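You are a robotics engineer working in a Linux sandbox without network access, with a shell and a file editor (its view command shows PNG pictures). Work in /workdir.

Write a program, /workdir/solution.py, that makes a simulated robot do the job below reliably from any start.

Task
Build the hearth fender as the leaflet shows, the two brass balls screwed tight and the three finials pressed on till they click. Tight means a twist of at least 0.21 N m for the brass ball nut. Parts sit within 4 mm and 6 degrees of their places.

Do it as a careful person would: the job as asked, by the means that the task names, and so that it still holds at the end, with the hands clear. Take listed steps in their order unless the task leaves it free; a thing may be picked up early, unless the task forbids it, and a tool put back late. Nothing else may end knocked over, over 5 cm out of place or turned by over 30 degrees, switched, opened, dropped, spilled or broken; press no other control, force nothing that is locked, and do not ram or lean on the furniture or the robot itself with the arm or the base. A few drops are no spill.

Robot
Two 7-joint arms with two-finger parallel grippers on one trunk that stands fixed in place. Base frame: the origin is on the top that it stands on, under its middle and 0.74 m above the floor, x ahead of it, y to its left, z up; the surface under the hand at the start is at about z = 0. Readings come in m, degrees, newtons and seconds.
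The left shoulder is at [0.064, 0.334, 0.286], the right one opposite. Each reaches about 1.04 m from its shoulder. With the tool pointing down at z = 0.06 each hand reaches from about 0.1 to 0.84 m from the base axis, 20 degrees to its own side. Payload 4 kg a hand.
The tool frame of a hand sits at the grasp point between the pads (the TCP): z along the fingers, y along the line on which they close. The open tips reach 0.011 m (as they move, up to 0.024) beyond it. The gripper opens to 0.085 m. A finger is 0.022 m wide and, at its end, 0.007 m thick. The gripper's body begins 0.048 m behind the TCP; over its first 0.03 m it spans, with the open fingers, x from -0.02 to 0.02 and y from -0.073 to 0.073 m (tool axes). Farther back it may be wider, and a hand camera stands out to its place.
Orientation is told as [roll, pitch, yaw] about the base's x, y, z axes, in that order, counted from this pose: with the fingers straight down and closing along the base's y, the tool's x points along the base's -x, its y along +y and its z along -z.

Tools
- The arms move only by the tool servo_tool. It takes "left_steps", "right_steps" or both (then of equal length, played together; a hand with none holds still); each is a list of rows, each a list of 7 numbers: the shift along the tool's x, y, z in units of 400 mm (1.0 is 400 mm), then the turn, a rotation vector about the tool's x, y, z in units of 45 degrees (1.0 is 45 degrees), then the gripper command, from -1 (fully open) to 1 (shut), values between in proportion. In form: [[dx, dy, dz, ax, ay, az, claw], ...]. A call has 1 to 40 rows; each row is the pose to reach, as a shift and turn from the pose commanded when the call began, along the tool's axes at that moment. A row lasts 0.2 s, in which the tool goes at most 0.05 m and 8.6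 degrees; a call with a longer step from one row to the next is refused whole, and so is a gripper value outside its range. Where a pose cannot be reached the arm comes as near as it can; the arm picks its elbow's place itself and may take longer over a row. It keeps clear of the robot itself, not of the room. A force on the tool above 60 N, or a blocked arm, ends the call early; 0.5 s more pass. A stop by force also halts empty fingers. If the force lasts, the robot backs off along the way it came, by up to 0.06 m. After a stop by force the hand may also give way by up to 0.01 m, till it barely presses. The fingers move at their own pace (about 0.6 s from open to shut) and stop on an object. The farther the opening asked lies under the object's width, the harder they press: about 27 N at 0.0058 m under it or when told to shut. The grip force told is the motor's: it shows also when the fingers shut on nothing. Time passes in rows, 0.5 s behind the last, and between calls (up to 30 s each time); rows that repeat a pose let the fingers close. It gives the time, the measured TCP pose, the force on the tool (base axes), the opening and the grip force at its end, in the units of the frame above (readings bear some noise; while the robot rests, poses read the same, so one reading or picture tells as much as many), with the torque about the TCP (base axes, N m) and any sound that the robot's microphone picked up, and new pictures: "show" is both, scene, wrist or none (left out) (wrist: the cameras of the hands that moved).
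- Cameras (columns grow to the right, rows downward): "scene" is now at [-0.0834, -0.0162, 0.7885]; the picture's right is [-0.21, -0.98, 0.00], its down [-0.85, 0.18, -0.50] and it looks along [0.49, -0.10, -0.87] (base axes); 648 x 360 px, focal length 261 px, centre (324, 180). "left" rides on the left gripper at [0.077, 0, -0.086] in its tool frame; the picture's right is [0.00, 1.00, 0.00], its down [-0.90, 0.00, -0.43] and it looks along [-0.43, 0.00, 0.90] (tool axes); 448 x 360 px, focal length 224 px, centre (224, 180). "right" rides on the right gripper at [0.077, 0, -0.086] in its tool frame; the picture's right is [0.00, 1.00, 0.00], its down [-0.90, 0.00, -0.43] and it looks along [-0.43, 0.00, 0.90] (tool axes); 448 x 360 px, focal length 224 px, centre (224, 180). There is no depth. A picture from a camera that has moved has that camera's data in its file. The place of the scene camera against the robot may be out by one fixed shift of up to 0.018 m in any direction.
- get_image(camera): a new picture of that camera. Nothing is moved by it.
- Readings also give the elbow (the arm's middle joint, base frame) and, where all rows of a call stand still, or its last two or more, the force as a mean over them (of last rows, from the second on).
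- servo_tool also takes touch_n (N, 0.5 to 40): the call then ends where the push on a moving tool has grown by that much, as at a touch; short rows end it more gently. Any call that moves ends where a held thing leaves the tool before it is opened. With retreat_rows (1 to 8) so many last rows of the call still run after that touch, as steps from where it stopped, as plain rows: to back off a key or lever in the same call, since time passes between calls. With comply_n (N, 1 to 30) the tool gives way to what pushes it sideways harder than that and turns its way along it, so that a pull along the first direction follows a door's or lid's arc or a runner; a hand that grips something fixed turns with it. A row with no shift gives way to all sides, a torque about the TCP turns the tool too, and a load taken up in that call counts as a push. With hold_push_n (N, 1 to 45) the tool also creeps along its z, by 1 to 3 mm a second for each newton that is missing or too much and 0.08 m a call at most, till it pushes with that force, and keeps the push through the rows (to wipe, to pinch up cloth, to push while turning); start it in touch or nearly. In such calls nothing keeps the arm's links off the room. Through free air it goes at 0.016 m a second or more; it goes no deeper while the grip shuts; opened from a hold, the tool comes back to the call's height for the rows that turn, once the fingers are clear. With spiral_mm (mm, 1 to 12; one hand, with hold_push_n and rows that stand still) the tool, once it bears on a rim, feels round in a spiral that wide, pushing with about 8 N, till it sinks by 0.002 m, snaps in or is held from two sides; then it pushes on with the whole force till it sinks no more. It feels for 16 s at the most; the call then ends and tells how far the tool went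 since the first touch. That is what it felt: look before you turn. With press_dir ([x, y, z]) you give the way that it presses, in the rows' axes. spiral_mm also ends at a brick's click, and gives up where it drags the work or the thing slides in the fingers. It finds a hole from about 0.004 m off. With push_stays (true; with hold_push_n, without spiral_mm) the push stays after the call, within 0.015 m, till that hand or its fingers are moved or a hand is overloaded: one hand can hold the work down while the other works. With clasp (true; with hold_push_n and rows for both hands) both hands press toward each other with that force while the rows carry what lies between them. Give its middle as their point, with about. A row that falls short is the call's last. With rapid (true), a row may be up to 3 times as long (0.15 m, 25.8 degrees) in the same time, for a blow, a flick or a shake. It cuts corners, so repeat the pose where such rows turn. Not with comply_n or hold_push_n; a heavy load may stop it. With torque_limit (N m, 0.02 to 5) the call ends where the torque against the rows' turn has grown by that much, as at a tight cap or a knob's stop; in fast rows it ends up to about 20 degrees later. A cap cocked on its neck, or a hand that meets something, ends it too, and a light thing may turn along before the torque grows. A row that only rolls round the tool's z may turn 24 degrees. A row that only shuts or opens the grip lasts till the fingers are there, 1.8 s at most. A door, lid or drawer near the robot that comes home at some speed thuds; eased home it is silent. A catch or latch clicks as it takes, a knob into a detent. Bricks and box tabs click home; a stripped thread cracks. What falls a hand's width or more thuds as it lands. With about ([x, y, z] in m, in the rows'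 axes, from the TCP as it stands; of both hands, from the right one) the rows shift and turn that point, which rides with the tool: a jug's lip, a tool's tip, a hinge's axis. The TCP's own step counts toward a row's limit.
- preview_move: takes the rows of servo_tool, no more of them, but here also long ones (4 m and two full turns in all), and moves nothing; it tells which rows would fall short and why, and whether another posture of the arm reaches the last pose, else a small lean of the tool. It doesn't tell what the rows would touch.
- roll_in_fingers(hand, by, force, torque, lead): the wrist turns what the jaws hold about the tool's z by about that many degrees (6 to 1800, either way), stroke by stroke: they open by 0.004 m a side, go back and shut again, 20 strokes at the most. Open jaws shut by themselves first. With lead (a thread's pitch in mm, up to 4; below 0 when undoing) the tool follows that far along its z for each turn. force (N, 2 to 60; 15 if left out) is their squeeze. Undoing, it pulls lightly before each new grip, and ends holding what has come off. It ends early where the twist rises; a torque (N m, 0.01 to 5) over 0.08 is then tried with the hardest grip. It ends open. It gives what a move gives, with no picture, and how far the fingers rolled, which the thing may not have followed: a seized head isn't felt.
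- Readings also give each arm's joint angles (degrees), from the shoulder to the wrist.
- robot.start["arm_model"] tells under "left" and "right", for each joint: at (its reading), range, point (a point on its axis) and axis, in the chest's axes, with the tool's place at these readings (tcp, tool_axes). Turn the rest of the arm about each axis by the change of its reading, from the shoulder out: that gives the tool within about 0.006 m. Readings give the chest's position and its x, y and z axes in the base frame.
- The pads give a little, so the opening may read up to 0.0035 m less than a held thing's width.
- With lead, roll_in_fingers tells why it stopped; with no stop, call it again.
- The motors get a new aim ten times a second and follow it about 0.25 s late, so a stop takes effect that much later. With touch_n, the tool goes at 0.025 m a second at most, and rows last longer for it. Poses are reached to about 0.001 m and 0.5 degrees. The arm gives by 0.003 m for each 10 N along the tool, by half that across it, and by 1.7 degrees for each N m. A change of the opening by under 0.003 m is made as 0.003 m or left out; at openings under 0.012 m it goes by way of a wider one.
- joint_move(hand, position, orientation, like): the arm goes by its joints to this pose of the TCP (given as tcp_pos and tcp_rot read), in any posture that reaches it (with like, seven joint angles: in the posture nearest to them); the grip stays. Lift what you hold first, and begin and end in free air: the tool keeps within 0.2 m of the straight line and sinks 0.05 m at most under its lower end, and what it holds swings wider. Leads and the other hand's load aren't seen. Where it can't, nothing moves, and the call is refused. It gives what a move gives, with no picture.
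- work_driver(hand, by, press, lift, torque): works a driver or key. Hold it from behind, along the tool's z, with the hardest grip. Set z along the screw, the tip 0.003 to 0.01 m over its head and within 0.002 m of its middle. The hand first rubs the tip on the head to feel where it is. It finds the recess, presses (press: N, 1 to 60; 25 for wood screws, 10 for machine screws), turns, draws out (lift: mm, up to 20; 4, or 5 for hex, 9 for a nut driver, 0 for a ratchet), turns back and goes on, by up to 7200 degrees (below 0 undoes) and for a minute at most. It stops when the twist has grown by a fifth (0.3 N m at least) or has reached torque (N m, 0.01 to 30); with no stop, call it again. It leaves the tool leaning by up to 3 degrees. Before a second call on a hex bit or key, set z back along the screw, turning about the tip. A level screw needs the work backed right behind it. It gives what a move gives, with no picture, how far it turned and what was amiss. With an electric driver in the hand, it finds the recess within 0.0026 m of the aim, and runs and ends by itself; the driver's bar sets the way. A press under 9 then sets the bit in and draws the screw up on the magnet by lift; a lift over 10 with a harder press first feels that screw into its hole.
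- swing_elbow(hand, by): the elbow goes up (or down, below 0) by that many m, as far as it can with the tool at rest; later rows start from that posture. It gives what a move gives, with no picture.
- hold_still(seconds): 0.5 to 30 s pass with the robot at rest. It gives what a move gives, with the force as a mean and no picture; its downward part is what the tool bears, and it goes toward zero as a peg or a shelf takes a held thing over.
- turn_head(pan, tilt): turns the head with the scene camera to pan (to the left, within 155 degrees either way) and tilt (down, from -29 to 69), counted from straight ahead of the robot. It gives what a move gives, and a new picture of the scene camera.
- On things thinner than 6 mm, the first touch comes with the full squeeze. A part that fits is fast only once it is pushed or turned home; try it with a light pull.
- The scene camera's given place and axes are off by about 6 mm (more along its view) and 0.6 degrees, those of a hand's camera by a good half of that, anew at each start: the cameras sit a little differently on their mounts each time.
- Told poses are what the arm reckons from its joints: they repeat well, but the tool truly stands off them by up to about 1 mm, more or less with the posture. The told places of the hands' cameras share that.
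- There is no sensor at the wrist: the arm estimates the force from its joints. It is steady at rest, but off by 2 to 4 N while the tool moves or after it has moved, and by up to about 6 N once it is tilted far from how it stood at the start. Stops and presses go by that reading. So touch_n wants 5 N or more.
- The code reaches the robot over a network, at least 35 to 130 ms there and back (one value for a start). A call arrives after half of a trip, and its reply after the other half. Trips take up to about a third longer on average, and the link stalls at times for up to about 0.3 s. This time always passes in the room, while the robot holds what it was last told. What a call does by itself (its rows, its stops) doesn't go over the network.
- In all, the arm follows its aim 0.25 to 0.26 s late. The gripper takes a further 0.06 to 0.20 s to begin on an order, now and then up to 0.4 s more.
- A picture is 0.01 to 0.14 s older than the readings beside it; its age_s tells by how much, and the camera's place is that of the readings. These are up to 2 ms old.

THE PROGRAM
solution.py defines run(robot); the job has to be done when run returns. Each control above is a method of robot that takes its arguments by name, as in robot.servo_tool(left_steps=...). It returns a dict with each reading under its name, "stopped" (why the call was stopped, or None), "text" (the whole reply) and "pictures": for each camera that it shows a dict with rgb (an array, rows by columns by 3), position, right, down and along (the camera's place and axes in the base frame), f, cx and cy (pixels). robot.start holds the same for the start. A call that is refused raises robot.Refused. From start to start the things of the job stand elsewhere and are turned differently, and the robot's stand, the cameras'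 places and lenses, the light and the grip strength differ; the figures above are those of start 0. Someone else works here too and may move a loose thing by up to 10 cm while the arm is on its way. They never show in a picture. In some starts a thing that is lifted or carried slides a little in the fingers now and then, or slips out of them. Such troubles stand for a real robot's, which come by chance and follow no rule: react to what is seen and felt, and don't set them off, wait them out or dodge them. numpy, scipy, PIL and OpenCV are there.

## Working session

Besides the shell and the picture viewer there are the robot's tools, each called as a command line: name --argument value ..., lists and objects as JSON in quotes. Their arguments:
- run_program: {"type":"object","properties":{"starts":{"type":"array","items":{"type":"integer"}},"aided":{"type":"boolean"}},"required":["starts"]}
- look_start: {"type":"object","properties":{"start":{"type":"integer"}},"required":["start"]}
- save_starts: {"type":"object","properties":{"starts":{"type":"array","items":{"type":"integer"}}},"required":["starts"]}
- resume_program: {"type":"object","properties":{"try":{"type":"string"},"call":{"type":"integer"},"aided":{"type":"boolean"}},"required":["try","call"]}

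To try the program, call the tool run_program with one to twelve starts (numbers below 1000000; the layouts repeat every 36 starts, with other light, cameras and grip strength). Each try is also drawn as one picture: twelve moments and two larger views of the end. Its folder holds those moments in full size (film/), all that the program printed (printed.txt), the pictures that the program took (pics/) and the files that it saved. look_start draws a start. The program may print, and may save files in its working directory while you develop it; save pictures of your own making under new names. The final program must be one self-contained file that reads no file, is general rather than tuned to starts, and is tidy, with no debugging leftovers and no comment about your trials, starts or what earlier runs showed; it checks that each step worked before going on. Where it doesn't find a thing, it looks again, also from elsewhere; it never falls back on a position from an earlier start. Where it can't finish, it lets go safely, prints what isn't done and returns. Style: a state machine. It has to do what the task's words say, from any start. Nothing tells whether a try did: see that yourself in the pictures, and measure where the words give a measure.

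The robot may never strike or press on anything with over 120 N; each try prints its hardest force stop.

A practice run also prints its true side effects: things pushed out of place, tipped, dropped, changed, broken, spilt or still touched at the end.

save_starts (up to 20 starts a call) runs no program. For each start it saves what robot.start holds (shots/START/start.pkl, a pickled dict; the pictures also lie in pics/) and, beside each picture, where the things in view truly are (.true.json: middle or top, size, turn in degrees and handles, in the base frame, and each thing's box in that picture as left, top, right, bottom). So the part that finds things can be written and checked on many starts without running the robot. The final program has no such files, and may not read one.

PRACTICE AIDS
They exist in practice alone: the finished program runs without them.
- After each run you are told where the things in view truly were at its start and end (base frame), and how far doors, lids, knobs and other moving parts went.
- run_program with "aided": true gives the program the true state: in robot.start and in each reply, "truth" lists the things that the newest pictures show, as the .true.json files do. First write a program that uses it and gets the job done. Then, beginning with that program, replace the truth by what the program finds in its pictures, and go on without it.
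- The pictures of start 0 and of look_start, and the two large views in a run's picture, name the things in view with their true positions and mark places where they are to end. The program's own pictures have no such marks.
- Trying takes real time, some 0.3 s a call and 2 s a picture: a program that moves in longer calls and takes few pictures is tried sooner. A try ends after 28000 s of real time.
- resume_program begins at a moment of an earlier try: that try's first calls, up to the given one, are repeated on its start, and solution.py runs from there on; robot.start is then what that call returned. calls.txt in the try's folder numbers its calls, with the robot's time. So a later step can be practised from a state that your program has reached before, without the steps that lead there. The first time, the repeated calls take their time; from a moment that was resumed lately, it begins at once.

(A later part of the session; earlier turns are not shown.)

```bash
cd /workdir; rm -rf runs/*/pics; cat src/a_geometry.py; sed -n 1,60p src/b1_shapes.py; cat src/b2_kinematics.py src/c1_pictures.py
```

```text
"""Builds the hearth fender of the leaflet with two arms.

The program is a state machine (class Job). It finds the parts by fitting models of them to its
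pictures, plans its grips and paths against these models, and checks each step by feel and sight.
All lengths are in metres, all poses are 4 x 4 matrices in the base frame.
"""
import contextlib
import functools
import heapq
import itertools
import warnings

import cv2
import numpy as np
from scipy import ndimage
from scipy.spatial import cKDTree
from scipy.spatial.transform import Rotation

warnings.filterwarnings("ignore", "Gimbal lock")

MM = 0.001
EX, EY, EZ = np.eye(3)


class Setback(Exception):
    """A step did not work as planned; the state machine looks again and repeats it."""


# ----------------------------------------------------------------------------- poses

def unit(v):
    v = np.asarray(v, float)
    return v / np.maximum(np.linalg.norm(v, axis=-1, keepdims=True), 1e-12)


def pose(rotation=np.eye(3), position=(0, 0, 0)):
    result = np.eye(4)
    result[:3, :3], result[:3, 3] = rotation, position
    return result


def shift(x=0.0, y=0.0, z=0.0):
    return pose(position=(x, y, z))


def turn(axis, degrees):
    return pose(Rotation.from_rotvec(np.radians(degrees) * unit(axis)).as_matrix())


def inverse(t):
    return pose(t[:3, :3].T, -t[:3, :3].T @ t[:3, 3])


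def carry(t, points):
    """Points moved by a pose, or by each of a stack of poses."""
    points = np.asarray(points, float)
    if t.ndim == 2:
        return points @ t[:3, :3].T + t[:3, 3]
    return points @ t[:, :3, :3].transpose(0, 2, 1) + t[:, None, :3, 3]


def aimed(z, x, position=(0, 0, 0)):
    """The pose with this z axis whose x axis is as near to x as can be."""
    z = unit(z)
    y = unit(np.cross(z, x))
    return pose(np.column_stack([np.cross(y, z), y, z]), position)


def heading(degrees):
    return np.array([np.cos(np.radians(degrees)), np.sin(np.radians(degrees)), 0.0])


def angle(u, v):
    return np.degrees(np.arccos(np.clip(np.sum(unit(u) * unit(v), axis=-1), -1, 1)))


def rotvec(rotation):
    return Rotation.from_matrix(rotation).as_rotvec()


def apart(a, b):
    """Distance and angle (degrees) between two poses."""
    return (np.linalg.norm(a[:3, 3] - b[:3, 3]),
            np.degrees(np.linalg.norm(rotvec(a[:3, :3].T @ b[:3, :3]))))


def between(a, b, share):
    spin = Rotation.from_rotvec(share * rotvec(a[:3, :3].T @ b[:3, :3])).as_matrix()
    return pose(a[:3, :3] @ spin, a[:3, 3] + share * (b[:3, 3] - a[:3, 3]))


def line(a, b, step, swing=8.0):
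    """Poses from a (left out) to b, no more than step and swing degrees apart."""
    distance, degrees = apart(a, b)
    count = max(1, int(np.ceil(max(distance / step, degrees / swing))))
    return [between(a, b, k / count) for k in range(1, count + 1)]
# ----------------------------------------------------------------------------- shapes

class Solid:
    """A convex solid along its z axis. A station is (z, half width[, half depth]) in mm."""

    def __init__(self, stations, at=np.eye(4), round_=False):
        rows = np.array([(s[0], s[1], s[-1]) for s in stations], float) * MM
        phases = np.arange(20) * np.pi / 10
        rim = (np.column_stack([np.cos(phases), np.sin(phases)]) if round_
               else np.array([(1, 1), (-1, 1), (-1, -1), (1, -1)]))
        self.faces = [carry(at, np.column_stack([rim * row[1:], np.full(len(rim), row[0])]))
                      for row in rows]
        self.vertices = np.vstack(self.faces)
        self.frame = at @ shift(z=(rows[0, 0] + rows[-1, 0]) / 2)
        self.half = np.array([rows[:, 1].max(), rows[:, 2].max(), abs(rows[-1, 0] - rows[0, 0]) / 2])
        self.round, self.rows = round_, rows - (rows[[0, -1], 0].mean(), 0, 0)
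        last = len(self.vertices) - 4
        self.creases = [] if round_ else [pair for k in range(4) for pair in (
            (k, (k + 1) % 4), (last + k, last + (k + 1) % 4), (last - 4 + k, last + k))]

    def distance(self, points):
        """About how far the points lie outside, below zero inside."""
        x, y, z = carry(inverse(self.frame), points).T
        wide, deep = (np.interp(z, self.rows[:, 0], self.rows[:, k]) for k in (1, 2))
        aside = np.hypot(x, y) - wide if self.round else np.maximum(np.abs(x) - wide, np.abs(y) - deep)
        return np.maximum(aside, np.abs(z) - self.half[2])

    def spheres(self):
        """Rows of (x, y, z, radius) that fill the solid, with its corners."""
        radius = self.half.min()
        spans = [np.linspace(radius - h, h - radius, int(np.ceil((h - radius) / max(radius, 5 * MM))) + 1)
                 for h in self.half]
        centres = np.array(list(itertools.product(*spans)))
        if self.round:
            centres = centres[np.hypot(centres[:, 0], centres[:, 1]) <= self.half[0] - radius + MM]
        corners = self.vertices[::5] if self.round else self.vertices
        return np.vstack([np.column_stack([carry(self.frame, centres), np.full(len(centres), radius)]),
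                          np.column_stack([corners, np.zeros(len(corners))])])


def box(x, y, z):
    """A box between these (low, high) bounds in mm."""
    half = (x[1] - x[0]) / 2, (y[1] - y[0]) / 2
    return Solid([(z[0], *half), (z[1], *half)], shift(np.mean(x) * MM, np.mean(y) * MM))


def lathe(stations, at=np.eye(4)):
    return Solid(stations, at, round_=True)


def strut(start, end, half, depth=None):
    """A rod between two points in mm: round, or a box that is depth deep to each side along x."""
    start, end = np.array(start, float), np.array(end, float)
    way = end - start
    at = aimed(way, EX if abs(unit(way)[0]) < 0.9 else EY, start * MM)
    size = (half,) if depth is None else (depth, half)
    return Solid([(0, *size), (np.linalg.norm(way), *size)], at, round_=depth is None)


class Shape:
# ----------------------------------------------------------------------------- kinematics

def spins(axis, angles):
    """Rotation matrices about one axis."""
    k = np.cross(np.eye(3), axis)
    angles = np.asarray(angles)[..., None, None]
    return np.eye(3) + np.sin(angles) * k + (1 - np.cos(angles)) * (k @ k)


def zyz(r):
    """Both sets of z-y-z angles of a stack of rotations."""
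    a = np.arctan2(r[..., 1, 2], r[..., 0, 2])
    b = np.arccos(np.clip(r[..., 2, 2], -1, 1))
    c = np.arctan2(r[..., 2, 1], -r[..., 2, 0])
    return np.stack([a, b, c], -1), np.stack([a + np.pi, -b, c + np.pi], -1)


class Chain:
    """The joints of one arm, with angles in radians."""

    def __init__(self, model, chest):
        self.points = carry(chest, model["point"])
        self.axes = unit(np.array(model["axis"]) @ chest[:3, :3].T)
        self.tool = chest @ aimed(model["tool_axes"][2], model["tool_axes"][0], model["tcp"])
        self.limits = np.radians(model["range"])
        tool, points, axes = self.forward(-np.radians([model["at"]]))
        self.tool, self.points, self.axes = tool[0], points[0], axes[0]
        self.signs = np.sign([self.axes[j, 1 if j % 2 else 2] for j in range(7)])
        self.shoulder = np.append(self.points[0, :2], self.points[1, 2])
        self.upper, self.fore = np.diff(self.points[[1, 3, 5], 2])
        self.hand = self.tool[2, 3] - self.points[5, 2]

    def forward(self, q):
        """Tool poses, joint points and joint axes of a stack of postures."""
        count = len(q)
        rotation, offset = np.tile(np.eye(3), (count, 1, 1)), np.zeros((count, 3))
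        points, axes = np.empty((count, 7, 3)), np.empty((count, 7, 3))
        for j in range(7):
            points[:, j] = rotation @ self.points[j] + offset
            axes[:, j] = rotation @ self.axes[j]
            rotation = rotation @ spins(self.axes[j], q[:, j])
            offset = points[:, j] - rotation @ self.points[j]
        tools = np.tile(np.eye(4), (count, 1, 1))
        tools[:, :3, :3] = rotation @ self.tool[:3, :3]
        tools[:, :3, 3] = rotation @ self.tool[:3, 3] + offset
        return tools, points, axes

    def slack(self, q):
        """How far the postures are from the nearest joint limit."""
        return np.minimum(q - self.limits[:, 0], self.limits[:, 1] - q).min(-1)

    def follow(self, q, target, rounds=4):
        """The postures next to q that reach the target, and which of them do."""
        for k in range(rounds + 1):
            tools, points, axes = self.forward(q)
            twist = rotvec(target[..., :3, :3] @ tools[:, :3, :3].transpose(0, 2, 1))
            error = np.hstack([target[..., :3, 3] - tools[:, :3, 3], 0.3 * twist])
            if k == rounds:
                return q, np.linalg.norm(error, axis=1) < 1.5 * MM
            jacobian = np.concatenate([np.cross(axes, tools[:, None, :3, 3] - points), 0.3 * axes], 2)
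            normal = jacobian.transpose(0, 2, 1) @ jacobian + 1e-5 * np.eye(6)
            q = q + np.clip((jacobian @ np.linalg.solve(normal, error[..., None]))[..., 0], -0.4, 0.4)

    def chord(self, target):
        return target[:3, 3] - self.hand * target[:3, 2] - self.shoulder

    def spans(self, target):
        """Whether the arm is long enough, and not too long, for the target."""
        return 0.2 < np.linalg.norm(self.chord(target)) < self.upper + self.fore - 3 * MM

    def postures(self, target):
        """Postures with the elbow up that reach the target, over the elbow's whole swing."""
        if not self.spans(target):
            return np.zeros((0, 7))
        chord = self.chord(target)
        reach = np.linalg.norm(chord)
        axis = chord / reach
        along = (self.upper ** 2 - self.fore ** 2 + reach ** 2) / (2 * reach)
        up = unit(EZ - axis[2] * axis + 1e-6 * EX)
        swing = np.radians(np.arange(-90, 91, 15))[:, None]
        out = np.cos(swing) * up + np.sin(swing) * np.cross(axis, up)
        elbow = along * axis + np.sqrt(self.upper ** 2 - along ** 2) * out
        upper, fore = unit(elbow), unit(chord - elbow)
        hinge = self.signs[3] * unit(np.cross(upper, fore))
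        bend = self.signs[3] * np.radians(angle(upper, fore))
        first = np.stack([np.cross(hinge, upper), hinge, upper], -1)
        last = (first @ spins(EY, bend)).transpose(0, 2, 1) @ target[:3, :3] @ self.tool[:3, :3].T
        q = np.vstack([np.column_stack([a, bend, b]) for a in zyz(first) for b in zyz(last)])
        q = (q * self.signs + np.pi) % (2 * np.pi) - np.pi
        q = q[self.slack(q) > 0]
        if len(q):
            q, reached = self.follow(q, target)
            q = q[reached & (self.slack(q) > np.radians(3))]
        return q
# ----------------------------------------------------------------------------- pictures

def lookup(image, uv, outside=0.0):
    """Values of an image at (column, row) places of any shape."""
    flat = np.nan_to_num(uv.reshape(-1, 2)).astype(np.float32)
    padded = np.resize(flat, (-(-max(len(flat), 1) // 512), 512, 2))
    values = cv2.remap(image, padded, None, cv2.INTER_LINEAR, borderValue=(outside,) * 4)
    return values.reshape(-1, *image.shape[2:])[:len(flat)].reshape(uv.shape[:-1] + image.shape[2:])


def ramp(values, low, high):
    return np.clip((values - low) / (high - low), 0, 1)


def painted(like, polygon):
    mask = np.zeros_like(like)
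    return mask if polygon is None else cv2.fillConvexPoly(mask, np.int32(np.round(polygon * 8)), 1, shift=3)


def grown(mask, pixels):
    kernel = cv2.getStructuringElement(cv2.MORPH_ELLIPSE, (2 * abs(pixels) + 1,) * 2)
    return (cv2.dilate if pixels > 0 else cv2.erode)(mask, kernel)


class Camera:
    """What is learnt about one camera: how it sits off its told place, and the bench's colour in it."""

    def __init__(self):
        self.error = np.eye(4)
        self.samples = []

    def learn(self, picture):
        patch = np.stack(np.meshgrid(np.arange(0.08, 0.42, 0.008), np.arange(-0.3, 0.4, 0.008), 0), -1)
        uv = picture.project(patch.reshape(-1, 3))
        colours = lookup(cv2.blur(np.float32(picture.rgb), (3, 3)), uv[picture.shows(uv)])
        self.samples.append(np.log(colours + 1.0))

    def bench_colour(self):
        logs = np.vstack(self.samples)
        warmth = logs[:, 0] - logs[:, 2]
        counts, edges = np.histogram(warmth, np.arange(-0.4, 1.2, 0.01))
        usual = edges[ndimage.gaussian_filter1d(counts.astype(float), 3).argmax()]
        near = logs[np.abs(warmth - usual) < 0.1]
        return np.exp(np.median(near - near.mean(1, keepdims=True), 0)).astype(np.float32)


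class Picture:
    """A picture with its camera's pose, and the robot's own parts masked out."""

    def __init__(self, data, camera, robot_parts, bench=None):
        self.camera, self.rgb, self.focal = camera, np.array(data["rgb"], np.uint8), data["f"]
        self.centre = np.array([data["cx"], data["cy"]]) - 0.5
        axes = np.column_stack([data["right"], data["down"], data["along"]])
        self.told = pose(Rotation.from_matrix(axes).as_matrix(), data["position"])
        self.develop()
        self.clear = self.over_bench = np.ones(self.rgb.shape[:2], np.float32)
        self.clear = 1 - self.silhouette(robot_parts, 3)
        if bench is not None:
            self.over_bench = self.silhouette([bench.top])
        self.clear[[0, 1, -2, -1]] = self.clear[:, [0, 1, -2, -1]] = 0

    def develop(self):
        """Take up the camera's newest calibration."""
        self.pose = self.told @ self.camera.error
        self.eye = self.pose[:3, 3]

    def local(self, points):
        return (points - self.eye) @ self.pose[:3, :3]

    def project(self, points):
        local = self.local(points)
        return np.where(local[..., 2:] > 0.01, self.centre + self.focal * local[..., :2]
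                        / np.maximum(local[..., 2:], 0.01), -1e3)

    def rays(self, uv):
        return np.concatenate([(uv - self.centre) / self.focal, np.ones_like(uv[..., :1])], -1) @ self.pose[:3, :3].T

    def shows(self, uv):
        return lookup(self.clear, uv) > 0.99

    def polygon(self, points):
        """The convex outline of some points, cut off at the lens."""
        local = self.local(points)
        ahead, behind = local[local[:, 2] > 0.012], local[local[:, 2] <= 0.012]
        share = (ahead[:, None, 2:] - 0.012) / (ahead[:, None, 2:] - behind[:, 2:])
        local = np.vstack([ahead, (ahead[:, None] + share * (behind - ahead[:, None])).reshape(-1, 3)])
        return cv2.convexHull(np.float32(self.centre + self.focal * local[:, :2] / local[:, 2:])) if len(local) else None

    def silhouette(self, things, grow=0):
        """The pixels that the things cover, grown or shrunk by some pixels."""
        mask = np.zeros(self.clear.shape, np.uint8)
        for thing in things:
            own = np.zeros_like(mask)
            for solid in thing.shape.solids:
                own |= painted(own, self.polygon(carry(thing.pose, solid.vertices)))
            for hole in thing.shape.holes:
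                near, far = (self.polygon(carry(thing.pose, rim)) for rim in hole.faces)
                own &= 1 - painted(own, near) * painted(own, far)
            mask |= own
        return np.float32(grown(mask, grow))

    def colour(self):
        """Brightness, and the excess of red and of green over the bench's hue."""
        red, green, blue = (cv2.GaussianBlur(np.float32(self.rgb), (0, 0), 0.6)
                            / self.camera.bench_colour()).transpose(2, 0, 1)
        return np.dstack([(red + green + blue) / 3, red - blue, green - (red + blue) / 2])

    def usual(self, image, weight):
        """For each pixel the median of a three-channel image over a hand's width or two around it."""
        small, share = (cv2.resize(layer, None, fx=1 / 8, fy=1 / 8, interpolation=cv2.INTER_AREA)
                        for layer in (image * weight[..., None], np.dstack([weight] * 3)))
        filled = cv2.GaussianBlur(small, (0, 0), 3) / (cv2.GaussianBlur(share, (0, 0), 3) + 1e-6)
        small = np.where(share > 0.5, small / (share + 1e-6), filled) * (1, 200, 200) + (0, 128, 128)
        small = cv2.medianBlur(small.clip(1, 255).astype(np.uint8), 2 * int(0.013 * self.focal / self.eye[2]) + 3)
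        return cv2.resize(np.float32((small + (0.5, -127.5, -127.5)) / (1, 200, 200)), weight.shape[::-1])

    def tones(self):
        """For each pixel, how much it looks like iron (or anything grey), brass, pale wood or the bare bench."""
        light = self.colour[..., 0]
        warm, yellow = (self.colour[..., k] / (light + 5) for k in (1, 2))
        plain = ramp(warm, -0.2, -0.1) * ramp(-yellow, -0.12, -0.07) * self.clear * self.over_bench
        usual = self.usual(np.dstack([light, warm, yellow]), plain)
        pale, warm, yellow = np.log((light + 5) / (usual[..., 0] + 5)), warm - usual[..., 1], yellow - usual[..., 2]
        glare = ramp(cv2.blur(np.float32(self.rgb[..., 0]), (3, 3)), 235, 250)
        gold = ramp(yellow, 0.08, 0.13)
        sheen = ramp(pale, 0.55, 0.75) * ramp(light, 190, 210) * ramp(-warm, 0.05, 0.15)    # on either metal
        iron = ramp(-warm - 0.12 * pale.clip(-1, 0) - 0.1 * glare, 0.11, 0.22) * ramp(-yellow, -0.06, -0.02)
        # A slim thing before pale wood takes on the wood's hue, but stays dark.
        reach = int(0.012 * self.focal / self.eye[2])
        ground = grown(grown(pale, reach), -reach)
        iron = np.maximum(iron, ramp(ground - pale, 0.4, 0.65) * ramp(ground, 0.1, 0.25) * (1 - gold))
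        white = glare * ramp(pale, 0.25, 0.4) * ramp(np.float32(self.rgb[..., 1]), 235, 250)
        brass = np.max([gold, white, sheen], 0)
        wood = ramp(warm.clip(0, None) / 0.25 + pale.clip(0, None) / 0.45, 0.55, 0.9) * (1 - iron) * (1 - gold)
        wood = np.maximum(wood, glare * ramp(pale, 0.15, 0.3))
        tones = {"iron": np.minimum(iron, 1 - np.maximum(glare, sheen) / 2), "brass": brass, "wood": wood,
                 "bench": (1 - iron) * (1 - brass) * (1 - wood)}
        return {name: np.float32(image) for name, image in tones.items()}
```

```bash
cd /workdir; cat src/c2_fitting.py; awk 'length>120{print FILENAME": "FNR": "length}' src/*.py
```

```text
# ----------------------------------------------------------------------------- fitting shapes to pictures

def freedom(x, y, z, roll, pitch, yaw):
    """How far a pose may be off along and about three axes, given in mm and degrees."""
    return np.append(np.array([x, y, z]) * MM, np.radians([roll, pitch, yaw]))


ON_BENCH, ANY_WAY = freedom(20, 20, 0.02, 0.02, 0.02, 20), freedom(20, 20, 15, 15, 15, 20)
IN_HOLE, CAMERA_PLAY = freedom(2, 2, 0.3, 1, 1, 1), freedom(4, 4, 4, 0.5, 0.5, 0.5)
BLUR, SHAPE_ERROR = 0.4, 0.3 * MM      # by so many pixels and so much an outline may be off on all sides


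def within(polygon, uv):
    """Which places lie in a convex polygon."""
    sides = np.roll(polygon, -1, 0) - polygon
    offsets = uv[:, None] - polygon
    turns = sides[:, 0] * offsets[..., 1] - sides[:, 1] * offsets[..., 0]
    return (turns >= 0).all(1) | (turns <= 0).all(1)


class Outline:
    """Points on the edges of a thing that a picture should show, with their outward normals in it."""

    def __init__(self, thing, picture, screens, most=350):
        self.thing, self.picture = thing, picture
        shape, ends, inward, owner, on_hull = thing.shape, [], [], [], []
        openings = []

        def add(points, pairs, sign, index, hull):
            for pair in pairs:
                ends.append(points[list(pair)])
                inward.append((*points.mean(0), sign))
                owner.append(index)
                on_hull.append(hull)

        for index, solid in enumerate(shape.solids):
            points = carry(thing.pose, solid.vertices)
            if picture.local(points)[:, 2].min() > 0.015:
                hull = cv2.convexHull(np.float32(picture.project(points)), returnPoints=False).ravel()
                pairs = list(zip(hull, np.roll(hull, -1)))
                add(points, pairs, 1, index, True)
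                taken = {frozenset(pair) for pair in pairs}
                add(points, [pair for pair in solid.creases if frozenset(pair) not in taken], 1, -1, False)
        for solid in shape.holes + shape.pits:
            rims = sorted((carry(thing.pose, face) for face in solid.faces),
                          key=lambda rim: np.linalg.norm(rim.mean(0) - picture.eye))
            if picture.local(np.vstack(rims))[:, 2].min() > 0.015:
                pairs = [(k - 1, k) for k in range(len(rims[0]))]
                add(rims[0], pairs, -1, 0, solid in shape.holes)
                if solid in shape.holes:
                    add(rims[1], pairs, -1, -2, True)
                    openings.append([picture.project(rim) for rim in rims])
        self.points, self.normals, self.outer = np.zeros((0, 3)), np.zeros((0, 2)), np.zeros(0, bool)
        if ends:
            self.sample(np.array(ends), np.array(inward), np.array(owner), np.array(on_hull), openings, screens, most)

    def sample(self, ends, inward, owner, on_hull, openings, screens, most):
        picture, thing = self.picture, self.thing
        uv, depth = picture.project(ends), picture.local(ends)[..., 2]
        lengths = np.linalg.norm(uv[:, 1] - uv[:, 0], axis=1) + 1e-9
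        total = np.cumsum(lengths)
        marks = np.arange(0.3, total[-1], max(1.5, total[-1] / (4 * most)))
        edge = np.searchsorted(total, marks)
        share = (1 - (total[edge] - marks) / lengths[edge])[:, None]
        place = uv[edge, 0] + share * (uv[edge, 1] - uv[edge, 0])
        share = share * depth[edge, :1] / (share * depth[edge, :1] + (1 - share) * depth[edge, 1:])
        points = ends[edge, 0] + share * (ends[edge, 1] - ends[edge, 0])
        normals = unit((uv[edge, 1] - uv[edge, 0])[:, ::-1] * (1, -1))
        away = np.sum(normals * (place - picture.project(inward[edge, :3])), 1)
        normals *= (np.where(away < 0, -1, 1) * inward[edge, 3])[:, None]
        owner, beyond = owner[edge], place + 1.3 * normals
        through = np.zeros(len(place), bool)
        for near, far in openings:
            through |= within(near, beyond) & within(far, beyond)
        outer = on_hull[edge] & ((lookup(picture.silhouette([thing]), beyond + 0.5 * normals) < 0.5) | through)
        own = Obstacles([thing]).hides(picture.eye, points)
        own[owner.clip(0, None), np.arange(len(owner))] &= owner == -1
        joint = np.array([s.round for s in thing.shape.solids])[owner.clip(0, None)] & (inward[edge, 3] > 0)
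        keep = outer | ~(own.any(0) | (owner == -2) | joint)
        wanted = max(1, (keep & outer).sum())
        keep &= picture.shows(place)
        keep[keep] = ~screens.hides(picture.eye, points[keep], MM).any(0)
        self.in_sight = (keep & outer).sum() / wanted
        keep = np.flatnonzero(keep)[::1 + int(keep.sum() / (1.5 * most))]
        self.points, self.normals, self.outer = carry(inverse(thing.pose), points[keep]), normals[keep], outer[keep]
        self.rims = (owner[keep, None] == np.unique(owner[keep])) & self.outer[:, None]

    def profiles(self, offsets):
        """Along each normal: how strong an edge is there, and whether it parts the thing's tone from another."""
        picture = self.picture
        uv = picture.project(carry(self.thing.pose, self.points))[:, None] + offsets[:, None] * self.normals[:, None]
        step = 0.75 * self.normals[:, None]
        before, after = lookup(picture.colour, uv - step), lookup(picture.colour, uv + step)
        light = (before + after)[..., 0].mean(1, keepdims=True) / 2 + 12
        strength = np.linalg.norm((after - before) * (1, 2, 4), axis=-1) / light * picture.shows(uv)
        inner, outer = (lookup(picture.tones[self.thing.shape.tone], uv + k * step) for k in (-2, 2))
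        if self.thing.shape.tone == "iron":
            inner = np.maximum(inner, 0.6 * ramp((after - before)[..., 0] / light, 0.12, 0.3))
        return strength, inner, outer

    def match(self, window):
        """For each point how far along its normal the best edge lies, and that edge's weight."""
        offsets = np.linspace(-2, 2, 17 + 8 * int(window / 3)) * window
        strength, inner, outer = self.profiles(offsets)
        kind = np.where(self.outer[:, None], 0.3 + 0.7 * inner * (1 - outer), 0.3)
        peak = (strength[:, 1:-1] >= strength[:, :-2]) & (strength[:, 1:-1] >= strength[:, 2:])
        worth = (kind * strength / (strength + 0.15))[:, 1:-1] * peak
        best = (worth * np.exp(-0.5 * (offsets[1:-1] / window) ** 2)).argmax(1)
        rows = np.arange(len(best))
        left, middle, right = (strength[rows, best + k] for k in range(3))
        fine = np.clip(0.5 * (right - left) / (2 * middle - left - right + 1e-9), -0.5, 0.5)
        return offsets[best + 1] + fine * (offsets[1] - offsets[0]), worth[rows, best] ** 1.5

    def slopes(self, frame):
        """How the points move along their normals when the thing shifts and turns in this frame."""
        picture, points = self.picture, carry(self.thing.pose, self.points)
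        local = picture.local(points)
        sideways = np.sum(self.normals * local[:, :2], 1) / local[:, 2]
        push = np.column_stack([self.normals, -sideways]) * picture.focal / local[:, 2:]
        push = push @ picture.pose[:3, :3].T @ frame[:3, :3]
        return np.hstack([push, np.cross(carry(inverse(frame), points), push)])


def nudge(step):
    return pose(Rotation.from_rotvec(step[3:]).as_matrix(), step[:3])


def unspun(at, like):
    """The pose of a round part, turned about its own axis to be as near as can be to another pose."""
    return aimed(at[:3, 2], like[:3, 0] + np.cross(np.cross(like[:3, 2], at[:3, 2]), like[:3, 0]), at[:3, 3])


def adjust(things, pictures, play, slop, others=(), frame=None, cameras=()):
    """Move some things as one body, and the given cameras, till the edges in the pictures agree.

    play is the freedom in the frame; slop is how far off the edges are looked for.
    """
    frame = shift(*np.mean([t.middle for t in things], 0)) if frame is None else frame
    starts, errors = [t.pose for t in things], [c.error for c in cameras]
    screens = [Obstacles([o for o in (*things, *others) if o is not t]) for t in things]
    spread_ = np.concatenate([play] + [CAMERA_PLAY] * len(cameras))
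    state, normal = np.zeros(len(spread_)), np.diag(spread_ ** -2.0)
    for stage in (1, 0.5, 0.25, 0):
        outlines = [Outline(t, p, s) for p in pictures for t, s in zip(things, screens)]
        for _ in range(3):
            normal, gradient = np.diag(spread_ ** -2.0), -state / spread_ ** 2
            for outline in (o for o in outlines if len(o.points)):
                picture = outline.picture
                scale = picture.focal / np.linalg.norm(outline.thing.middle - picture.eye)
                window = max(1.1, stage * slop * scale)
                miss, weight = outline.match(window)
                weight = weight / (1 + (miss / (0.6 * window)) ** 2) / (0.5 + 0.2 * window) ** 2
                slopes = np.hstack([outline.slopes(frame @ shift(*state[:3]))]
                                   + [-outline.slopes(picture.pose) * (c is picture.camera) for c in cameras])
                # Each solid may look a little fatter or thinner than it is; that tells nothing of its distance.
                rims = outline.rims * weight[:, None]
                pulls = slopes.T @ rims / (rims.sum(0) + (BLUR ** 2 + (SHAPE_ERROR * scale) ** 2) ** -1)
                normal += slopes.T @ (weight[:, None] * slopes) - pulls @ rims.T @ slopes
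                gradient += slopes.T @ (weight * miss) - pulls @ rims.T @ miss
            state = state + np.linalg.solve(normal, gradient)
            for thing, start in zip(things, starts):
                thing.pose = frame @ nudge(state[:6]) @ inverse(frame) @ start
            for k, (camera, error) in enumerate(zip(cameras, errors)):
                camera.error = error @ nudge(state[6 * k + 6:6 * k + 12])
            for picture in pictures:
                picture.develop()
    if len(things) == 1 and things[0].shape in ROUND:
        things[0].pose = unspun(things[0].pose, starts[0])


def agreement(thing, pictures, others=()):
    """The share of a thing's outline that the pictures bear out, and how many whole outlines they hold."""
    others = [o for o in others if o is not thing]
    screens, good, seen = Obstacles(others), 0.0, 0.0
    for picture in pictures:
        outline = Outline(thing, picture, screens)
        if outline.outer.sum() < 6:
            continue
        points = carry(thing.pose, outline.points)
        scale = max(1.0, 0.8 * MM * picture.focal / np.linalg.norm(thing.middle - picture.eye))
        strength, inner, outer = outline.profiles(np.linspace(-1, 1, 5) * scale)
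        beyond = picture.project(points) + 2 * scale * outline.normals
        alike = [o for o in others if o.shape.tone == thing.shape.tone]
        blind = (lookup(picture.silhouette(alike, 1), beyond) > 0.5) | ~picture.shows(beyond)
        if thing.shape.tone == "iron":
            blind |= lookup(picture.over_bench, beyond) < 0.5
        parted = ramp((inner - outer).max(1), 0.15, 0.55)
        edged = ramp(strength.max(1), 0.08, 0.2) * inner.max(1)
        weight = np.where(blind, 0.2, 1) * outline.outer * outline.in_sight / outline.outer.sum()
        good += np.sum(weight * np.where(blind, edged, parted))
        seen += weight.sum()
    return good / (seen + 0.02), seen


def support(things, picture, others=()):
    """How well edges in a picture lie under the things' edges, from 0 to 1."""
    outlines = [Outline(t, picture, Obstacles([o for o in (*things, *others) if o is not t])) for t in things]
    matches = [outline.match(1.1) for outline in outlines if len(outline.points)]
    worth = np.concatenate([np.zeros(0)] + [ramp(weight, 0, 0.08) / (1 + miss ** 2) for miss, weight in matches])
    return worth.sum() / (len(worth) + 10)


def telling(thing, picture, others):
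    """The pixels whose tone tells whether the thing is there."""
    alike = picture.silhouette([o for o in others if o.shape.tone == thing.shape.tone], 2)
    before = picture.silhouette([o for o in others if o.top > thing.top], 1)
    return picture.clear * (1 - alike) * (1 - before) * (picture.over_bench if thing.shape.tone == "iron" else 1)


def gain(thing, pictures, others):
    """By how many pixels the thing's tone outweighs all others in its silhouette."""
    return sum(np.vdot(2 * p.tones[thing.shape.tone] - 1, p.silhouette([thing]) * telling(thing, p, others))
               for p in pictures)


def pixel_sums(thing, picture, others):
    """Sums of the thing's tone and of pixels, within its silhouette and in a band around it."""
    tone, usable, body = picture.tones[thing.shape.tone], telling(thing, picture, others), picture.silhouette([thing])
    width = int(9 * MM * picture.focal / np.linalg.norm(thing.middle - picture.eye))
    inner, band = grown(body, -1) * usable, (grown(body, 2 + width) - grown(body, 1)) * usable
    return np.array([np.vdot(tone, inner), inner.sum(), np.vdot(tone, band), band.sum()])


def fills(thing, pictures, others, benefit):
    """Whether the thing's tone fills the pixels that tell, with so many of them given to it as a benefit of doubt."""
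    filled, pixels, _, _ = sum(pixel_sums(thing, picture, others) for picture in pictures)
    return filled + benefit > pixels / 2


def likeness(thing, pictures, others=()):
    """How far the thing's tone fills its silhouette and keeps out of its surroundings."""
    others = [o for o in others if o is not thing]
    filled, inner, spilt, band = sum(pixel_sums(thing, p, others) for p in pictures) + np.array([0, 10, 0, 10])
    return filled / inner, spilt / band
src/c1_pictures.py: 87: 121
src/c3_search.py: 54: 124
src/c3_search.py: 125: 121
src/c3_search.py: 128: 138
src/c3_search.py: 284: 121
src/c3_search.py: 429: 121
src/d_scene.py: 94: 123
src/d_scene.py: 127: 122
src/e_arm.py: 11: 121
src/e_arm.py: 226: 126
src/f_plans.py: 208: 122
src/g_sight.py: 3: 121
```

```bash
cd /workdir; cat src/c3_search.py
```

```text
# ----------------------------------------------------------------------------- searching the bench

CELL = 3 * MM
SURE = 0.55         # the score from which a part counts as found
LEVELS = np.array([4, 12, 22, 34, 43, 56, 76, 100, 128, 160, 190]) * MM


def plan_view(picture, image, corner, size, height, cell=CELL):
    """An image of the picture as it falls on a grid at this height; rows go with y, columns with x."""
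    plane = np.column_stack([cell * EX, cell * EY, np.append(corner, height) - picture.eye])
    lens = np.array([[picture.focal, 0, picture.centre[0]], [0, picture.focal, picture.centre[1]], [0, 0, 1]])
    return cv2.warpPerspective(image, lens @ picture.pose[:3, :3].T @ plane, tuple(map(int, size)),
                               flags=cv2.INTER_LINEAR | cv2.WARP_INVERSE_MAP)


def steepness(picture):
    """For each pixel the sine of its ray's dip; zero where the robot is in the way."""
    rows, columns = picture.clear.shape
    uv = np.stack(np.meshgrid(np.arange(columns), np.arange(rows)), -1)
    return np.float32((-unit(picture.rays(uv))[..., 2]).clip(0, None) * picture.clear)


class Bench:
    """The bench top: a rectangle under the robot that is warmer in hue than the floor and the walls."""
    LENGTH, WIDTH, STEP = 2.075, 0.82, 0.008

    def __init__(self, pictures):
        places, slopes = (np.vstack(rows) for rows in zip(*map(self.edges, pictures)))
        across = max((heading(degrees) for degrees in np.arange(0, 180, 0.4)),
                     key=lambda way: self.borders(places, slopes, way, self.WIDTH)[0])
        self.axes = np.array([np.cross(across, EZ), across])
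        sides = self.borders(places, slopes, across, self.WIDTH)[1]
        inside = np.abs(places @ across[:2] - sides.mean()) < self.WIDTH / 2
        ends = self.borders(places[inside], slopes[inside], self.axes[0], self.LENGTH)[1]
        self.low, self.high = np.column_stack([ends, sides])
        frame = aimed(EZ, self.axes[0])
        bounds = np.column_stack([self.low + 0.02, self.high - 0.02]) / MM
        self.top = Thing(Shape("bench", "bench", [box(*bounds, (-20, 0))]), frame)
        wall = Shape("wall with window", None, [box((-1600, 1600), (22, 400), (-700, 1600)),
                                                box((200 - self.LENGTH / 2 / MM, self.LENGTH / 2 / MM - 200),
                                                    (-8, 400), (90, 1600))])
        self.walls = [Thing(wall, frame @ shift(ends.mean(), side) @ turn(EZ, 180 * (side < 0)))
                      for side in sides if abs(side) > 0.2]

    def edges(self, picture):
        """Places at the bench's height where the hue changes, and toward where it gets warmer."""
        corner, size = np.array([-0.5, -1.8]), (300, 450)
        logs = np.log(cv2.GaussianBlur(np.float32(picture.rgb), (0, 0), 1) + 4)
        warmth, seen = (plan_view(picture, image, corner, size, 0, self.STEP)
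                        for image in (logs[..., 0] - logs[..., 2], np.float32(steepness(picture) > 0.38)))
        slopes = np.dstack(np.gradient(cv2.GaussianBlur(warmth, (0, 0), 1))[::-1])
        strength = np.linalg.norm(slopes, axis=-1)
        rows, columns = np.nonzero((grown(seen, -4) > 0.99) & (strength > 0.008))
        return corner + self.STEP * np.column_stack([columns, rows]), (slopes / (strength[..., None] + 0.03))[rows, columns]

    def borders(self, places, slopes, way, span):
        """The best pair of edges across a way, span apart and on both sides of the robot; first its score."""
        count = int(2.2 / self.STEP)
        bins = np.round(places @ way[:2] / self.STEP).astype(int).clip(-count, count) + count
        weights = slopes @ way[:2] * (unit(slopes) @ way[:2]) ** 6
        profile = ndimage.gaussian_filter1d(np.bincount(bins, weights, 2 * count + 1), 1)
        low, high = np.arange(-count, 0)[:, None], np.arange(1, count + 1)
        scores = np.sqrt(profile[low + count].clip(2, None)) + np.sqrt((-profile[high + count]).clip(2, None))
        scores -= ((high - low) * self.STEP / span - 1) ** 2 / 0.025 ** 2
        row, column = np.unravel_index(scores.argmax(), scores.shape)
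        return scores.max(), self.STEP * np.array([low[row, 0], high[column]])

    def contains(self, points, margin=0.0):
        places = points @ self.axes.T
        return ((places > self.low + margin) & (places < self.high - margin)).all(-1)

    def keep_wall_behind(self, leaflet):
        """Till a leaflet shows where the wall is, one is taken to be on each side that is not the robot's."""
        self.walls = [min(self.walls, key=lambda wall: abs(carry(inverse(wall.pose), leaflet.middle)[1]))]


def rested(shape, rotation, rise=0.0):
    """The pose in which a shape, turned so, touches the bench with its middle over the origin."""
    at = rotation @ shift(*-shape.middle)
    return shift(z=rise - carry(at, shape.vertices)[:, 2].min()) @ at


def rests(shape):
    """The poses in which a shape stays on the bench."""
    tilts = {RING: (90, 0), NUT: (0, 70), FINIAL: (104, 0, 89), POST: (0, 87.3), TWISTED: (0, 90), KNUCKLED: (95.2, 0)}
    return [rested(shape, turn(EY, tilt)) for tilt in tilts.get(shape, [0])]


def nearest_rest(thing):
    """The resting pose that is nearest to a thing's own, and how far its farthest corner is from there."""
    shape, axis, options = thing.shape, thing.pose[:3, 2], []
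    for rest in rests(shape):
        tilt = angle(rest[:3, 2], EZ if axis[2] >= 0 or shape not in (RING, BRASS) else -EZ)
        at = (shift(*thing.middle[:2], carry(rest, shape.middle)[2])
              @ turn(np.cross(EZ, axis) + 1e-9 * EX, tilt - angle(axis, EZ)) @ shift(*-thing.middle) @ thing.pose)
        options.append((at, np.linalg.norm(carry(at - thing.pose, shape.vertices), axis=1).max()))
    return min(options, key=lambda option: option[1])


def odd_rests(shape):
    """Poses of a shape that lies on other things, or has fallen."""
    long_ = shape in BARS + RAILS
    lying = turn(EY, 0 if shape in RAILS else 90)
    poses = [rested(shape, turn(EY, tilt) @ lying, rise * MM)
             for tilt in ((0, 14, -14, 30, -30) if long_ else (0, 25, -25)) for rise in (0, 12, 26, 42)]
    return poses + [rested(shape, turn(EX, roll)) for roll in (90, 180) if shape in RAILS]


def scattered(points, count):
    """So many of the points, spread evenly."""
    chosen, gaps = [], np.full(len(points), np.inf)
    for _ in range(min(count, len(points))):
        chosen.append(gaps.argmax())
        gaps = np.minimum(gaps, np.linalg.norm(points - points[chosen[-1]], axis=1))
    return points[chosen]


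def stencil(shape, rest):
    """Points of the search levels that lie in a resting shape, and points close around it."""
    corners = carry(rest, shape.vertices)
    low, high = corners.min(0), corners.max(0)
    step = max(1.5 * MM, np.sqrt(np.prod((high - low)[:2])) / 50)
    levels = LEVELS[(LEVELS > low[2]) & (LEVELS < high[2])]
    levels = levels if len(levels) else LEVELS[[np.abs(LEVELS - (low[2] + high[2]) / 2).argmin()]]
    grid = np.stack(np.meshgrid(*(np.arange(a - 0.012, b + 0.012, step) for a, b in zip(low[:2], high[:2])), levels), -1)
    grid = grid.reshape(-1, 3)
    depth = shape.distance(carry(inverse(rest), grid))
    return scattered(grid[depth < depth.min().clip(-3 * MM, None) + 1.8 * MM], 150), scattered(grid[np.abs(depth - 6 * MM) < 3 * MM], 150)


class Field:
    """How much each place over a part of the bench has a tone that no known thing accounts for."""

    def __init__(self, tone, pictures, known, bench, low, high):
        self.corner = np.asarray(low[:2]) - 0.15
        size = ((np.asarray(high[:2]) + 0.15 - self.corner) / CELL).astype(int)
        sums = np.zeros((len(LEVELS), size[1], size[0], 2), np.float32)
        for picture in pictures:
            weight = ramp(steepness(picture), 0.35, 1) ** 2 / np.float32(picture.eye[2]) * picture.over_bench
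            weight *= 1 - picture.silhouette([t for t in known if t.shape.tone == tone], 2)
            image = np.dstack([picture.tones[tone] * weight, weight])
            for level, height in enumerate(LEVELS[LEVELS < picture.eye[2] - 0.05]):
                sums[level] += plan_view(picture, image, self.corner, size, height)
        self.values = (sums[..., 0] + 0.08) / (sums[..., 1] + 0.3)
        places = self.corner + CELL * np.stack(np.meshgrid(*map(np.arange, size)), -1)
        self.wanted = ((places > low[:2]) & (places < high[:2])).all(-1)
        self.wanted &= bench.contains(np.dstack([places, 0 * places[..., :1]]))

    def means(self, points, cells, yaws):
        """For each cell and yaw the tone's mean over the points, turned by that yaw and put on that cell."""
        field = self.values
        turned = np.round(points @ spins(EZ, yaws).transpose(0, 2, 1) / CELL).astype(np.int32)
        levels = np.abs(points[:, 2:] - LEVELS).argmin(1)
        offsets = (levels * field.shape[1] + turned[..., 1]) * field.shape[2] + turned[..., 0]
        return np.stack([field.take(cells[:, None] + row, mode="clip").mean(1) for row in offsets], 1)

    def proposals(self, shape, rest, count):
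        """The likeliest poses of a resting shape, each with its score."""
        inside, outside = stencil(shape, rest)
        anchor = inside[np.linalg.norm(inside - inside.mean(0), axis=1).argmin()]
        inside, outside = inside - anchor * (1, 1, 0), outside - anchor * (1, 1, 0)
        radius = np.linalg.norm(inside[:, :2], axis=1).max()
        notch = min(2.5 * CELL / radius, 0.5)
        likely = (self.values[np.abs(LEVELS - anchor[2]).argmin()] > 0.4) & self.wanted
        likely &= ndimage.distance_transform_cdt(likely) * CELL < radius + 0.01
        likely[::2, ::2] = likely[1::2, 1::2] = False
        cells, yaws, width = np.flatnonzero(likely), np.arange(0, 2 * np.pi, notch), likely.shape[1]

        def scores(points, cells, yaws):
            return (self.means(inside[:points], cells, yaws)
                    - self.means(outside[:points], cells, yaws))

        cells = cells[np.argsort(-scores(14, cells, yaws).max(1))[:1500]]
        table, found = scores(60, cells, yaws), []
        around = (np.arange(-3, 4)[:, None] * width + np.arange(-3, 4)).ravel()
        while len(found) < count and table.size and table.max() > 0.12:
            row, column = np.unravel_index(table.argmax(), table.shape)
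            near, fine = cells[row] + around, yaws[column] + np.linspace(-notch, notch, 5)
            close = scores(150, near, fine)
            k, j = np.unravel_index(close.argmax(), close.shape)
            place = self.corner + CELL * np.array([near[k] % width, near[k] // width])
            found.append((close.max(), shift(*place) @ turn(EZ, np.degrees(fine[j])) @ shift(*-anchor[:2]) @ rest))
            gaps = np.hypot(cells % width - cells[row] % width, cells // width - cells[row] // width) * CELL
            table[gaps < max(0.012, 0.35 * radius)] = 0
        return found


def best_views(thing, pictures, count):
    """The pictures that show the most of a thing from nearest."""
    corners = carry(thing.pose, thing.shape.vertices)
    worth = [p.shows(p.project(corners)).mean() ** 2 / np.linalg.norm(thing.middle - p.eye) for p in pictures]
    return [pictures[k] for k in np.argsort(worth)[::-1][:count] if worth[k] > 0.15]


def overlaps(thing, others):
    """Whether a good part of a thing would lie in another one."""
    core = carry(thing.pose, filling(thing.shape))
    return any(np.mean(o.shape.distance(carry(inverse(o.pose), core)) < MM) > 0.25 for o in others
               if np.linalg.norm(o.middle - thing.middle) < 0.3)


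@functools.cache
def filling(shape):
    spheres = shape.spheres[shape.spheres[:, 3] > 0]
    points = (spheres[:, None, :3] + 0.7 * spheres[:, None, 3:] * np.vstack([np.eye(3), -np.eye(3)])).reshape(-1, 3)
    return scattered(points[shape.distance(points) < 0], 40)


def judge(thing, pictures, known):
    """How well the pictures bear a thing out, from 0 to 1. A long part among things of its tone has its edges left."""
    outline, seen = agreement(thing, pictures, known)
    filled, spilt = likeness(thing, pictures, known)
    score = outline * ramp(filled - 2 * spilt, -0.4, 0.8)
    if thing.shape in BARS + RAILS and score < 0.7 < filled:
        edges = np.mean([support([thing], picture, known) for picture in pictures[:3]])
        score = max(score, min(0.7, 2 * edges - 0.7))
    return score * min(1, 0.6 + seen / 2)


def lookalikes(thing):
    """The thing's pose, and those that are easily taken for it."""
    shape, axis = thing.shape, thing.pose[:3, 2]
    if shape is RING or abs(axis[2]) > 0.7:
        return [thing.pose]
    pivot = EZ - axis[2] * axis * (shape in BARS and abs(axis[2]) > 0.12)
    centres = [thing.middle] + [carry(thing.pose, KNUCKLE * EZ)] * (shape is KNUCKLED)
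    return [thing.pose] + [shift(*centre) @ turn(pivot, 180) @ shift(*-centre) @ thing.pose for centre in centres]


def gap(thing, others):
    """The free room around a thing."""
    spheres = thing.shape.spheres
    return Obstacles(others).clearance(carry(thing.pose[None], spheres[:, :3]), spheres[:, 3])[0]


def examine(thing, views, known, slop=7 * MM):
    """Fit and score a thing. A part is taken to rest on the bench unless another pose is clearly better."""
    shape, others = thing.shape, [t for t in known if t is not thing]

    def fitted(start, play):
        fit = Thing(shape, start)
        adjust([fit], views, play, slop, others)
        fit.score = judge(fit, views, others)
        return fit

    def settled(start):
        rest, distance = nearest_rest(Thing(shape, start))
        fits = [fitted(rest, ON_BENCH)] if distance < 12 * MM or shape not in PARTS else []
        if shape in PARTS and (not fits or 0.1 < fits[0].score < 0.93 or distance > MM):
            fits.append(fitted(start, ANY_WAY))
            fits[-1].score -= 0.03 if gap(fits[-1], others) < 6 * MM else 0.15
            rest, distance = nearest_rest(fits[-1])
            if distance < 8 * MM:
                fits.append(fitted(rest, ON_BENCH))
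        return max(fits, key=lambda fit: fit.score)

    ways = [settled(start) for start in lookalikes(thing) if views]
    if shape in (POST, TWISTED) and len(ways) > 1 and SURE / 2 < max(way.score for way in ways) < 0.95:
        for way in ways[:2]:        # a lying bar fits fairly well anywhere along itself
            slid = [Thing(shape, way.pose @ shift(z=z * MM)) for z in range(-60, 61, 12)]
            ways.append(settled(max(slid, key=lambda trial: gain(trial, views[:3], others)).pose))
    ways = [way for way in ways if way.score >= max(w.score for w in ways) - 0.15 * (shape in BARS)]
    best = max(ways, key=lambda way: gain(way, views, others)) if len(ways) > 1 else next(iter(ways), None)
    thing.score, thing.pose = (best.score, best.pose) if best else (0, thing.pose)
    if shape in BARS and thing.score > SURE / 2:
        evidence = kind_evidence(thing, views, others)
        thing.score -= 0.3 * ramp(max(evidence.values()) - evidence[shape], 0, 0.03)
    return thing.score


def discover(shape, count, field, pictures, known, doubt, least):
    """Up to so many things of this shape that are not yet known, the surest first."""
    tried, found = [], []

    def accept(score):
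        for thing in sorted(tried, key=lambda t: -t.score):
            if thing.score > score and len(found) < count and not overlaps(thing, known + found):
                found.append(thing)

    for poses in (rests, odd_rests)[:1 + (shape in PARTS)]:
        if len(found) < count:
            proposals = [(contrast - doubt(Thing(shape, at)), Thing(shape, at))
                         for rest in poses(shape) for contrast, at in field.proposals(shape, rest, 2 * count + 6)]
            things = (thing for _, thing in sorted(proposals, key=lambda p: -p[0]) if not overlaps(thing, known + found))
            for thing in itertools.islice(things, 3 * count + 8):
                examine(thing, best_views(thing, pictures, 5), known + found)
                thing.score -= doubt(thing)
                tried.append(thing)
                accept(0.88)
                if len(found) == count:
                    break
            accept(0.72)
    accept(least)
    return found


def leaflets_along(walls, pictures, others):
    """Fits of a leaflet that stands against a wall. Paper may take on any hue, so its edges count the most."""
    for wall, x, y in itertools.product(walls, np.arange(-0.8, 0.8, 0.02), (-0.19, -0.21, -0.23)):
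        fit = Thing(LEAFLET, wall.pose @ shift(x, y))
        views = best_views(fit, pictures, 4)
        if len(views) > 1:
            adjust([fit], views, freedom(30, 30, 0.02, 0.02, 0.02, 6), 18 * MM, others)
            edges = np.mean([support([fit], view, others) for view in views])
            if edges > 0.5:
                fit.score = 0.75 * edges + 0.25 * judge(fit, views, others)
                yield fit


@functools.cache
def tumbles(shape):
    """The poses in which a nut or a finial may have come to rest; the first is upright."""
    tilts = range(70, 181, 10) if shape is NUT else (90, 105, 120)
    turns = [turn(EZ, yaw) @ turn(EY, tilt) for tilt in tilts for yaw in range(0, 360, 10)]
    return np.array([rested(shape, rotation) for rotation in (np.eye(4), *turns)])


def blob_misfits(part, poses, picture, others):
    """By how many mm a small part's blob differs in form from its outline in each pose; None if it is not whole."""
    frame = aimed(part.middle - picture.eye, picture.pose[:3, 0], part.middle)
    steps = np.arange(-100, 101) * 0.35 * MM
    plane = np.stack(np.meshgrid(steps, steps, 0), -1)[:, :, 0]
    uv = picture.project(carry(frame, plane))
    usable = picture.clear * (1 - picture.silhouette([o for o in others if o.shape.tone == part.shape.tone], 2))
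    blobs = ndimage.label(ndimage.binary_fill_holes(lookup(picture.tones[part.shape.tone] * usable, uv) > 0.5))[0]
    blob = blobs == blobs[100, 100]
    if (not blobs[100, 100] or lookup(usable, uv[ndimage.binary_dilation(blob, iterations=3)]).min() < 0.5
            or Obstacles(others).hides(picture.eye, carry(frame, plane[blob][::20]), 2 * MM).any()):
        return None
    ways = np.array([heading(degrees) for degrees in range(0, 360, 10)])
    corners = carry(inverse(frame) @ poses, part.shape.vertices)
    corners /= 1 + corners[..., 2:] / np.linalg.norm(part.middle - picture.eye)
    excess = ((corners @ ways.T).max(1) - (plane[blob] @ ways.T).max(0)) / MM
    size_and_place = np.column_stack([np.ones(len(ways)), ways[:, :2]])
    return (excess - excess @ size_and_place @ np.linalg.pinv(size_and_place)).std(1)


def orient(part, views, others):
    """Find how a nut or a finial is tilted, from views of its sides. Tells the score of that pose."""
    shape, lowest = part.shape, carry(part.pose, part.shape.vertices)[:, 2].min()
    poses = shift(*part.middle[:2], lowest * (lowest > 7 * MM)) @ tumbles(shape)
    misfits = [m for m in (blob_misfits(part, poses, view, others) for view in views) if m is not None]
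    if len(misfits) > 1:
        part.pose = poses[(np.mean(misfits, 0) * np.where(np.arange(len(poses)), 1, 0.75)).argmin()]
    elif shape is NUT:
        part.pose = poses[0]
    swing = 0.02 if part.pose[2, 2] > 0.99 else 4 if shape is NUT else 20
    fits = [Thing(shape, start) for start in (lookalikes(part) if shape is FINIAL else [part.pose])]
    for fit in fits:
        adjust([fit], views, freedom(10, 10, 3 if lowest > 7 * MM else 0.1, swing, swing, swing), 7 * MM, others)
        fit.score = judge(fit, views, others)
    best = max(fits, key=lambda fit: fit.score)
    rest, distance = nearest_rest(best)
    part.pose, part.score = rest if distance < 2.5 * MM else best.pose, best.score
    return part.score


def kind_evidence(bar, pictures, others):
    """For each kind of bar, how much better than a twisted one it explains the pictures of this bar."""
    sums = {shape: sum(pixel_sums(Thing(shape, bar.pose), p, others) for p in pictures) for shape in BARS}
    filled, inner, spilt, band = sums[TWISTED] + (0, 10, 0, 10)
    limit = 0.55 * filled / inner + 0.45 * spilt / band
    return {shape: (s[0] - sums[TWISTED][0] - limit * (s[1] - sums[TWISTED][1])) / inner for shape, s in sums.items()}


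def kind_of(thing, pictures, others):
    """The thing's shape, unless it is a bar that is clearly of another kind."""
    evidence = kind_evidence(thing, pictures, others) if thing.shape in BARS else {thing.shape: 0}
    return max(evidence, key=lambda shape: evidence[shape] + 0.02 * (shape is thing.shape))


def side_views(rack, pictures):
    """The best of the pictures in which the bars in the block stand apart."""
    row = Thing(RACK, shift(z=0.09) @ rack.pose)
    pictures = [p for p in pictures if abs(unit(p.eye - row.middle) @ rack.pose[:3, 1]) > 0.25]
    return [p for p in best_views(row, pictures, 4) if p.shows(p.project(row.middle))]


def bars_in_rack(rack, missing, views, known):
    """The missing bars that stand in the holes of the block."""
    bars = [Thing(TWISTED, rack.pose @ shift(x * MM, 0, RACK_FLOOR)) for x in RACK_PLACES]
    evidence, found = {}, []
    for bar in bars:
        others = [t for t in known + bars if t not in (rack, bar)]
        adjust([bar], views, IN_HOLE, 4 * MM, others + [rack], bar.pose)
        bar.score = np.subtract(*likeness(bar, views, others))
        evidence[bar] = kind_evidence(bar, views, others)
    bars = sorted((bar for bar in bars if bar.score > 0.27), key=lambda bar: -bar.score)
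    for shape, least in ((KNUCKLED, 0.04), (POST, 0.0), (TWISTED, 0.0)):
        likely = [bar for bar in bars if bar not in found and evidence[bar][shape] >= least]
        for bar in sorted(likely, key=lambda bar: -evidence[bar][shape])[:missing[shape]]:
            bar.shape = shape
            found.append(bar)
    return found


class Clutter:
    """Points of whatever stands on the bench that no known thing accounts for."""
    HEIGHTS = np.append(np.arange(5, 60, 6), np.arange(68, 170, 14)) * MM

    def __init__(self, pictures=(), known=()):
        corner, size = np.array([-0.2, -1.0]), (470, 640)
        sums = np.zeros((len(self.HEIGHTS), size[1], size[0], 2), np.float32)
        for picture in pictures:
            weight = ramp(steepness(picture), 0.45, 0.6) * picture.over_bench * (1 - picture.silhouette(known, 2))
            bare = np.float32(picture.tones["bench"] > 0.5)
            image = np.dstack([(1 - bare) * weight, grown(bare, -1) * weight])
            for level, height in enumerate(self.HEIGHTS[self.HEIGHTS < picture.eye[2] - 0.04]):
                sums[level] += plan_view(picture, image, corner, size, height)
        taken = (sums[..., 0] > 1.4) & (sums[..., 1] < 0.4 + 0.12 * sums[..., 0])
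        labels, count = ndimage.label(taken)
        standing = np.isin(np.arange(count + 1), labels[0]) & (np.bincount(labels.ravel()) > 12)
        level, row, column = np.nonzero(taken & standing[labels])
        self.keep(np.column_stack([corner + CELL * np.column_stack([column, row]), self.HEIGHTS[level]]))
        self.leave_out(known)

    def keep(self, points):
        self.points, self.tree = points, cKDTree(points)

    def leave_out(self, things):
        stays = np.ones(len(self.points), bool)
        for thing in things:
            near = np.flatnonzero(np.linalg.norm(self.points - thing.middle, axis=1) < 0.3)
            stays[near] &= thing.shape.distance(carry(inverse(thing.pose), self.points[near])) > 4 * MM
        self.keep(self.points[stays])

    def carve(self, pictures):
        """Drop the points through which two of the pictures show the bench."""
        bare = sum(lookup(grown(np.float32(p.tones["bench"] > 0.5) * p.over_bench * p.clear, -1), p.project(self.points))
                   for p in pictures)
        self.keep(self.points[bare < 1.5])

    def clearance(self, centres, radii, most=0.04):
        """For each stack of spheres the free room around it, up to most."""
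        radii = np.broadcast_to(radii, centres.shape[:2])
        low, gaps = centres[..., 2] - radii < self.HEIGHTS[-1] + most, np.full(radii.shape, most)
        gaps[low] = self.tree.query(centres[low], distance_upper_bound=most + radii.max())[0] - radii[low]
        return gaps.min(1).clip(None, most)
```

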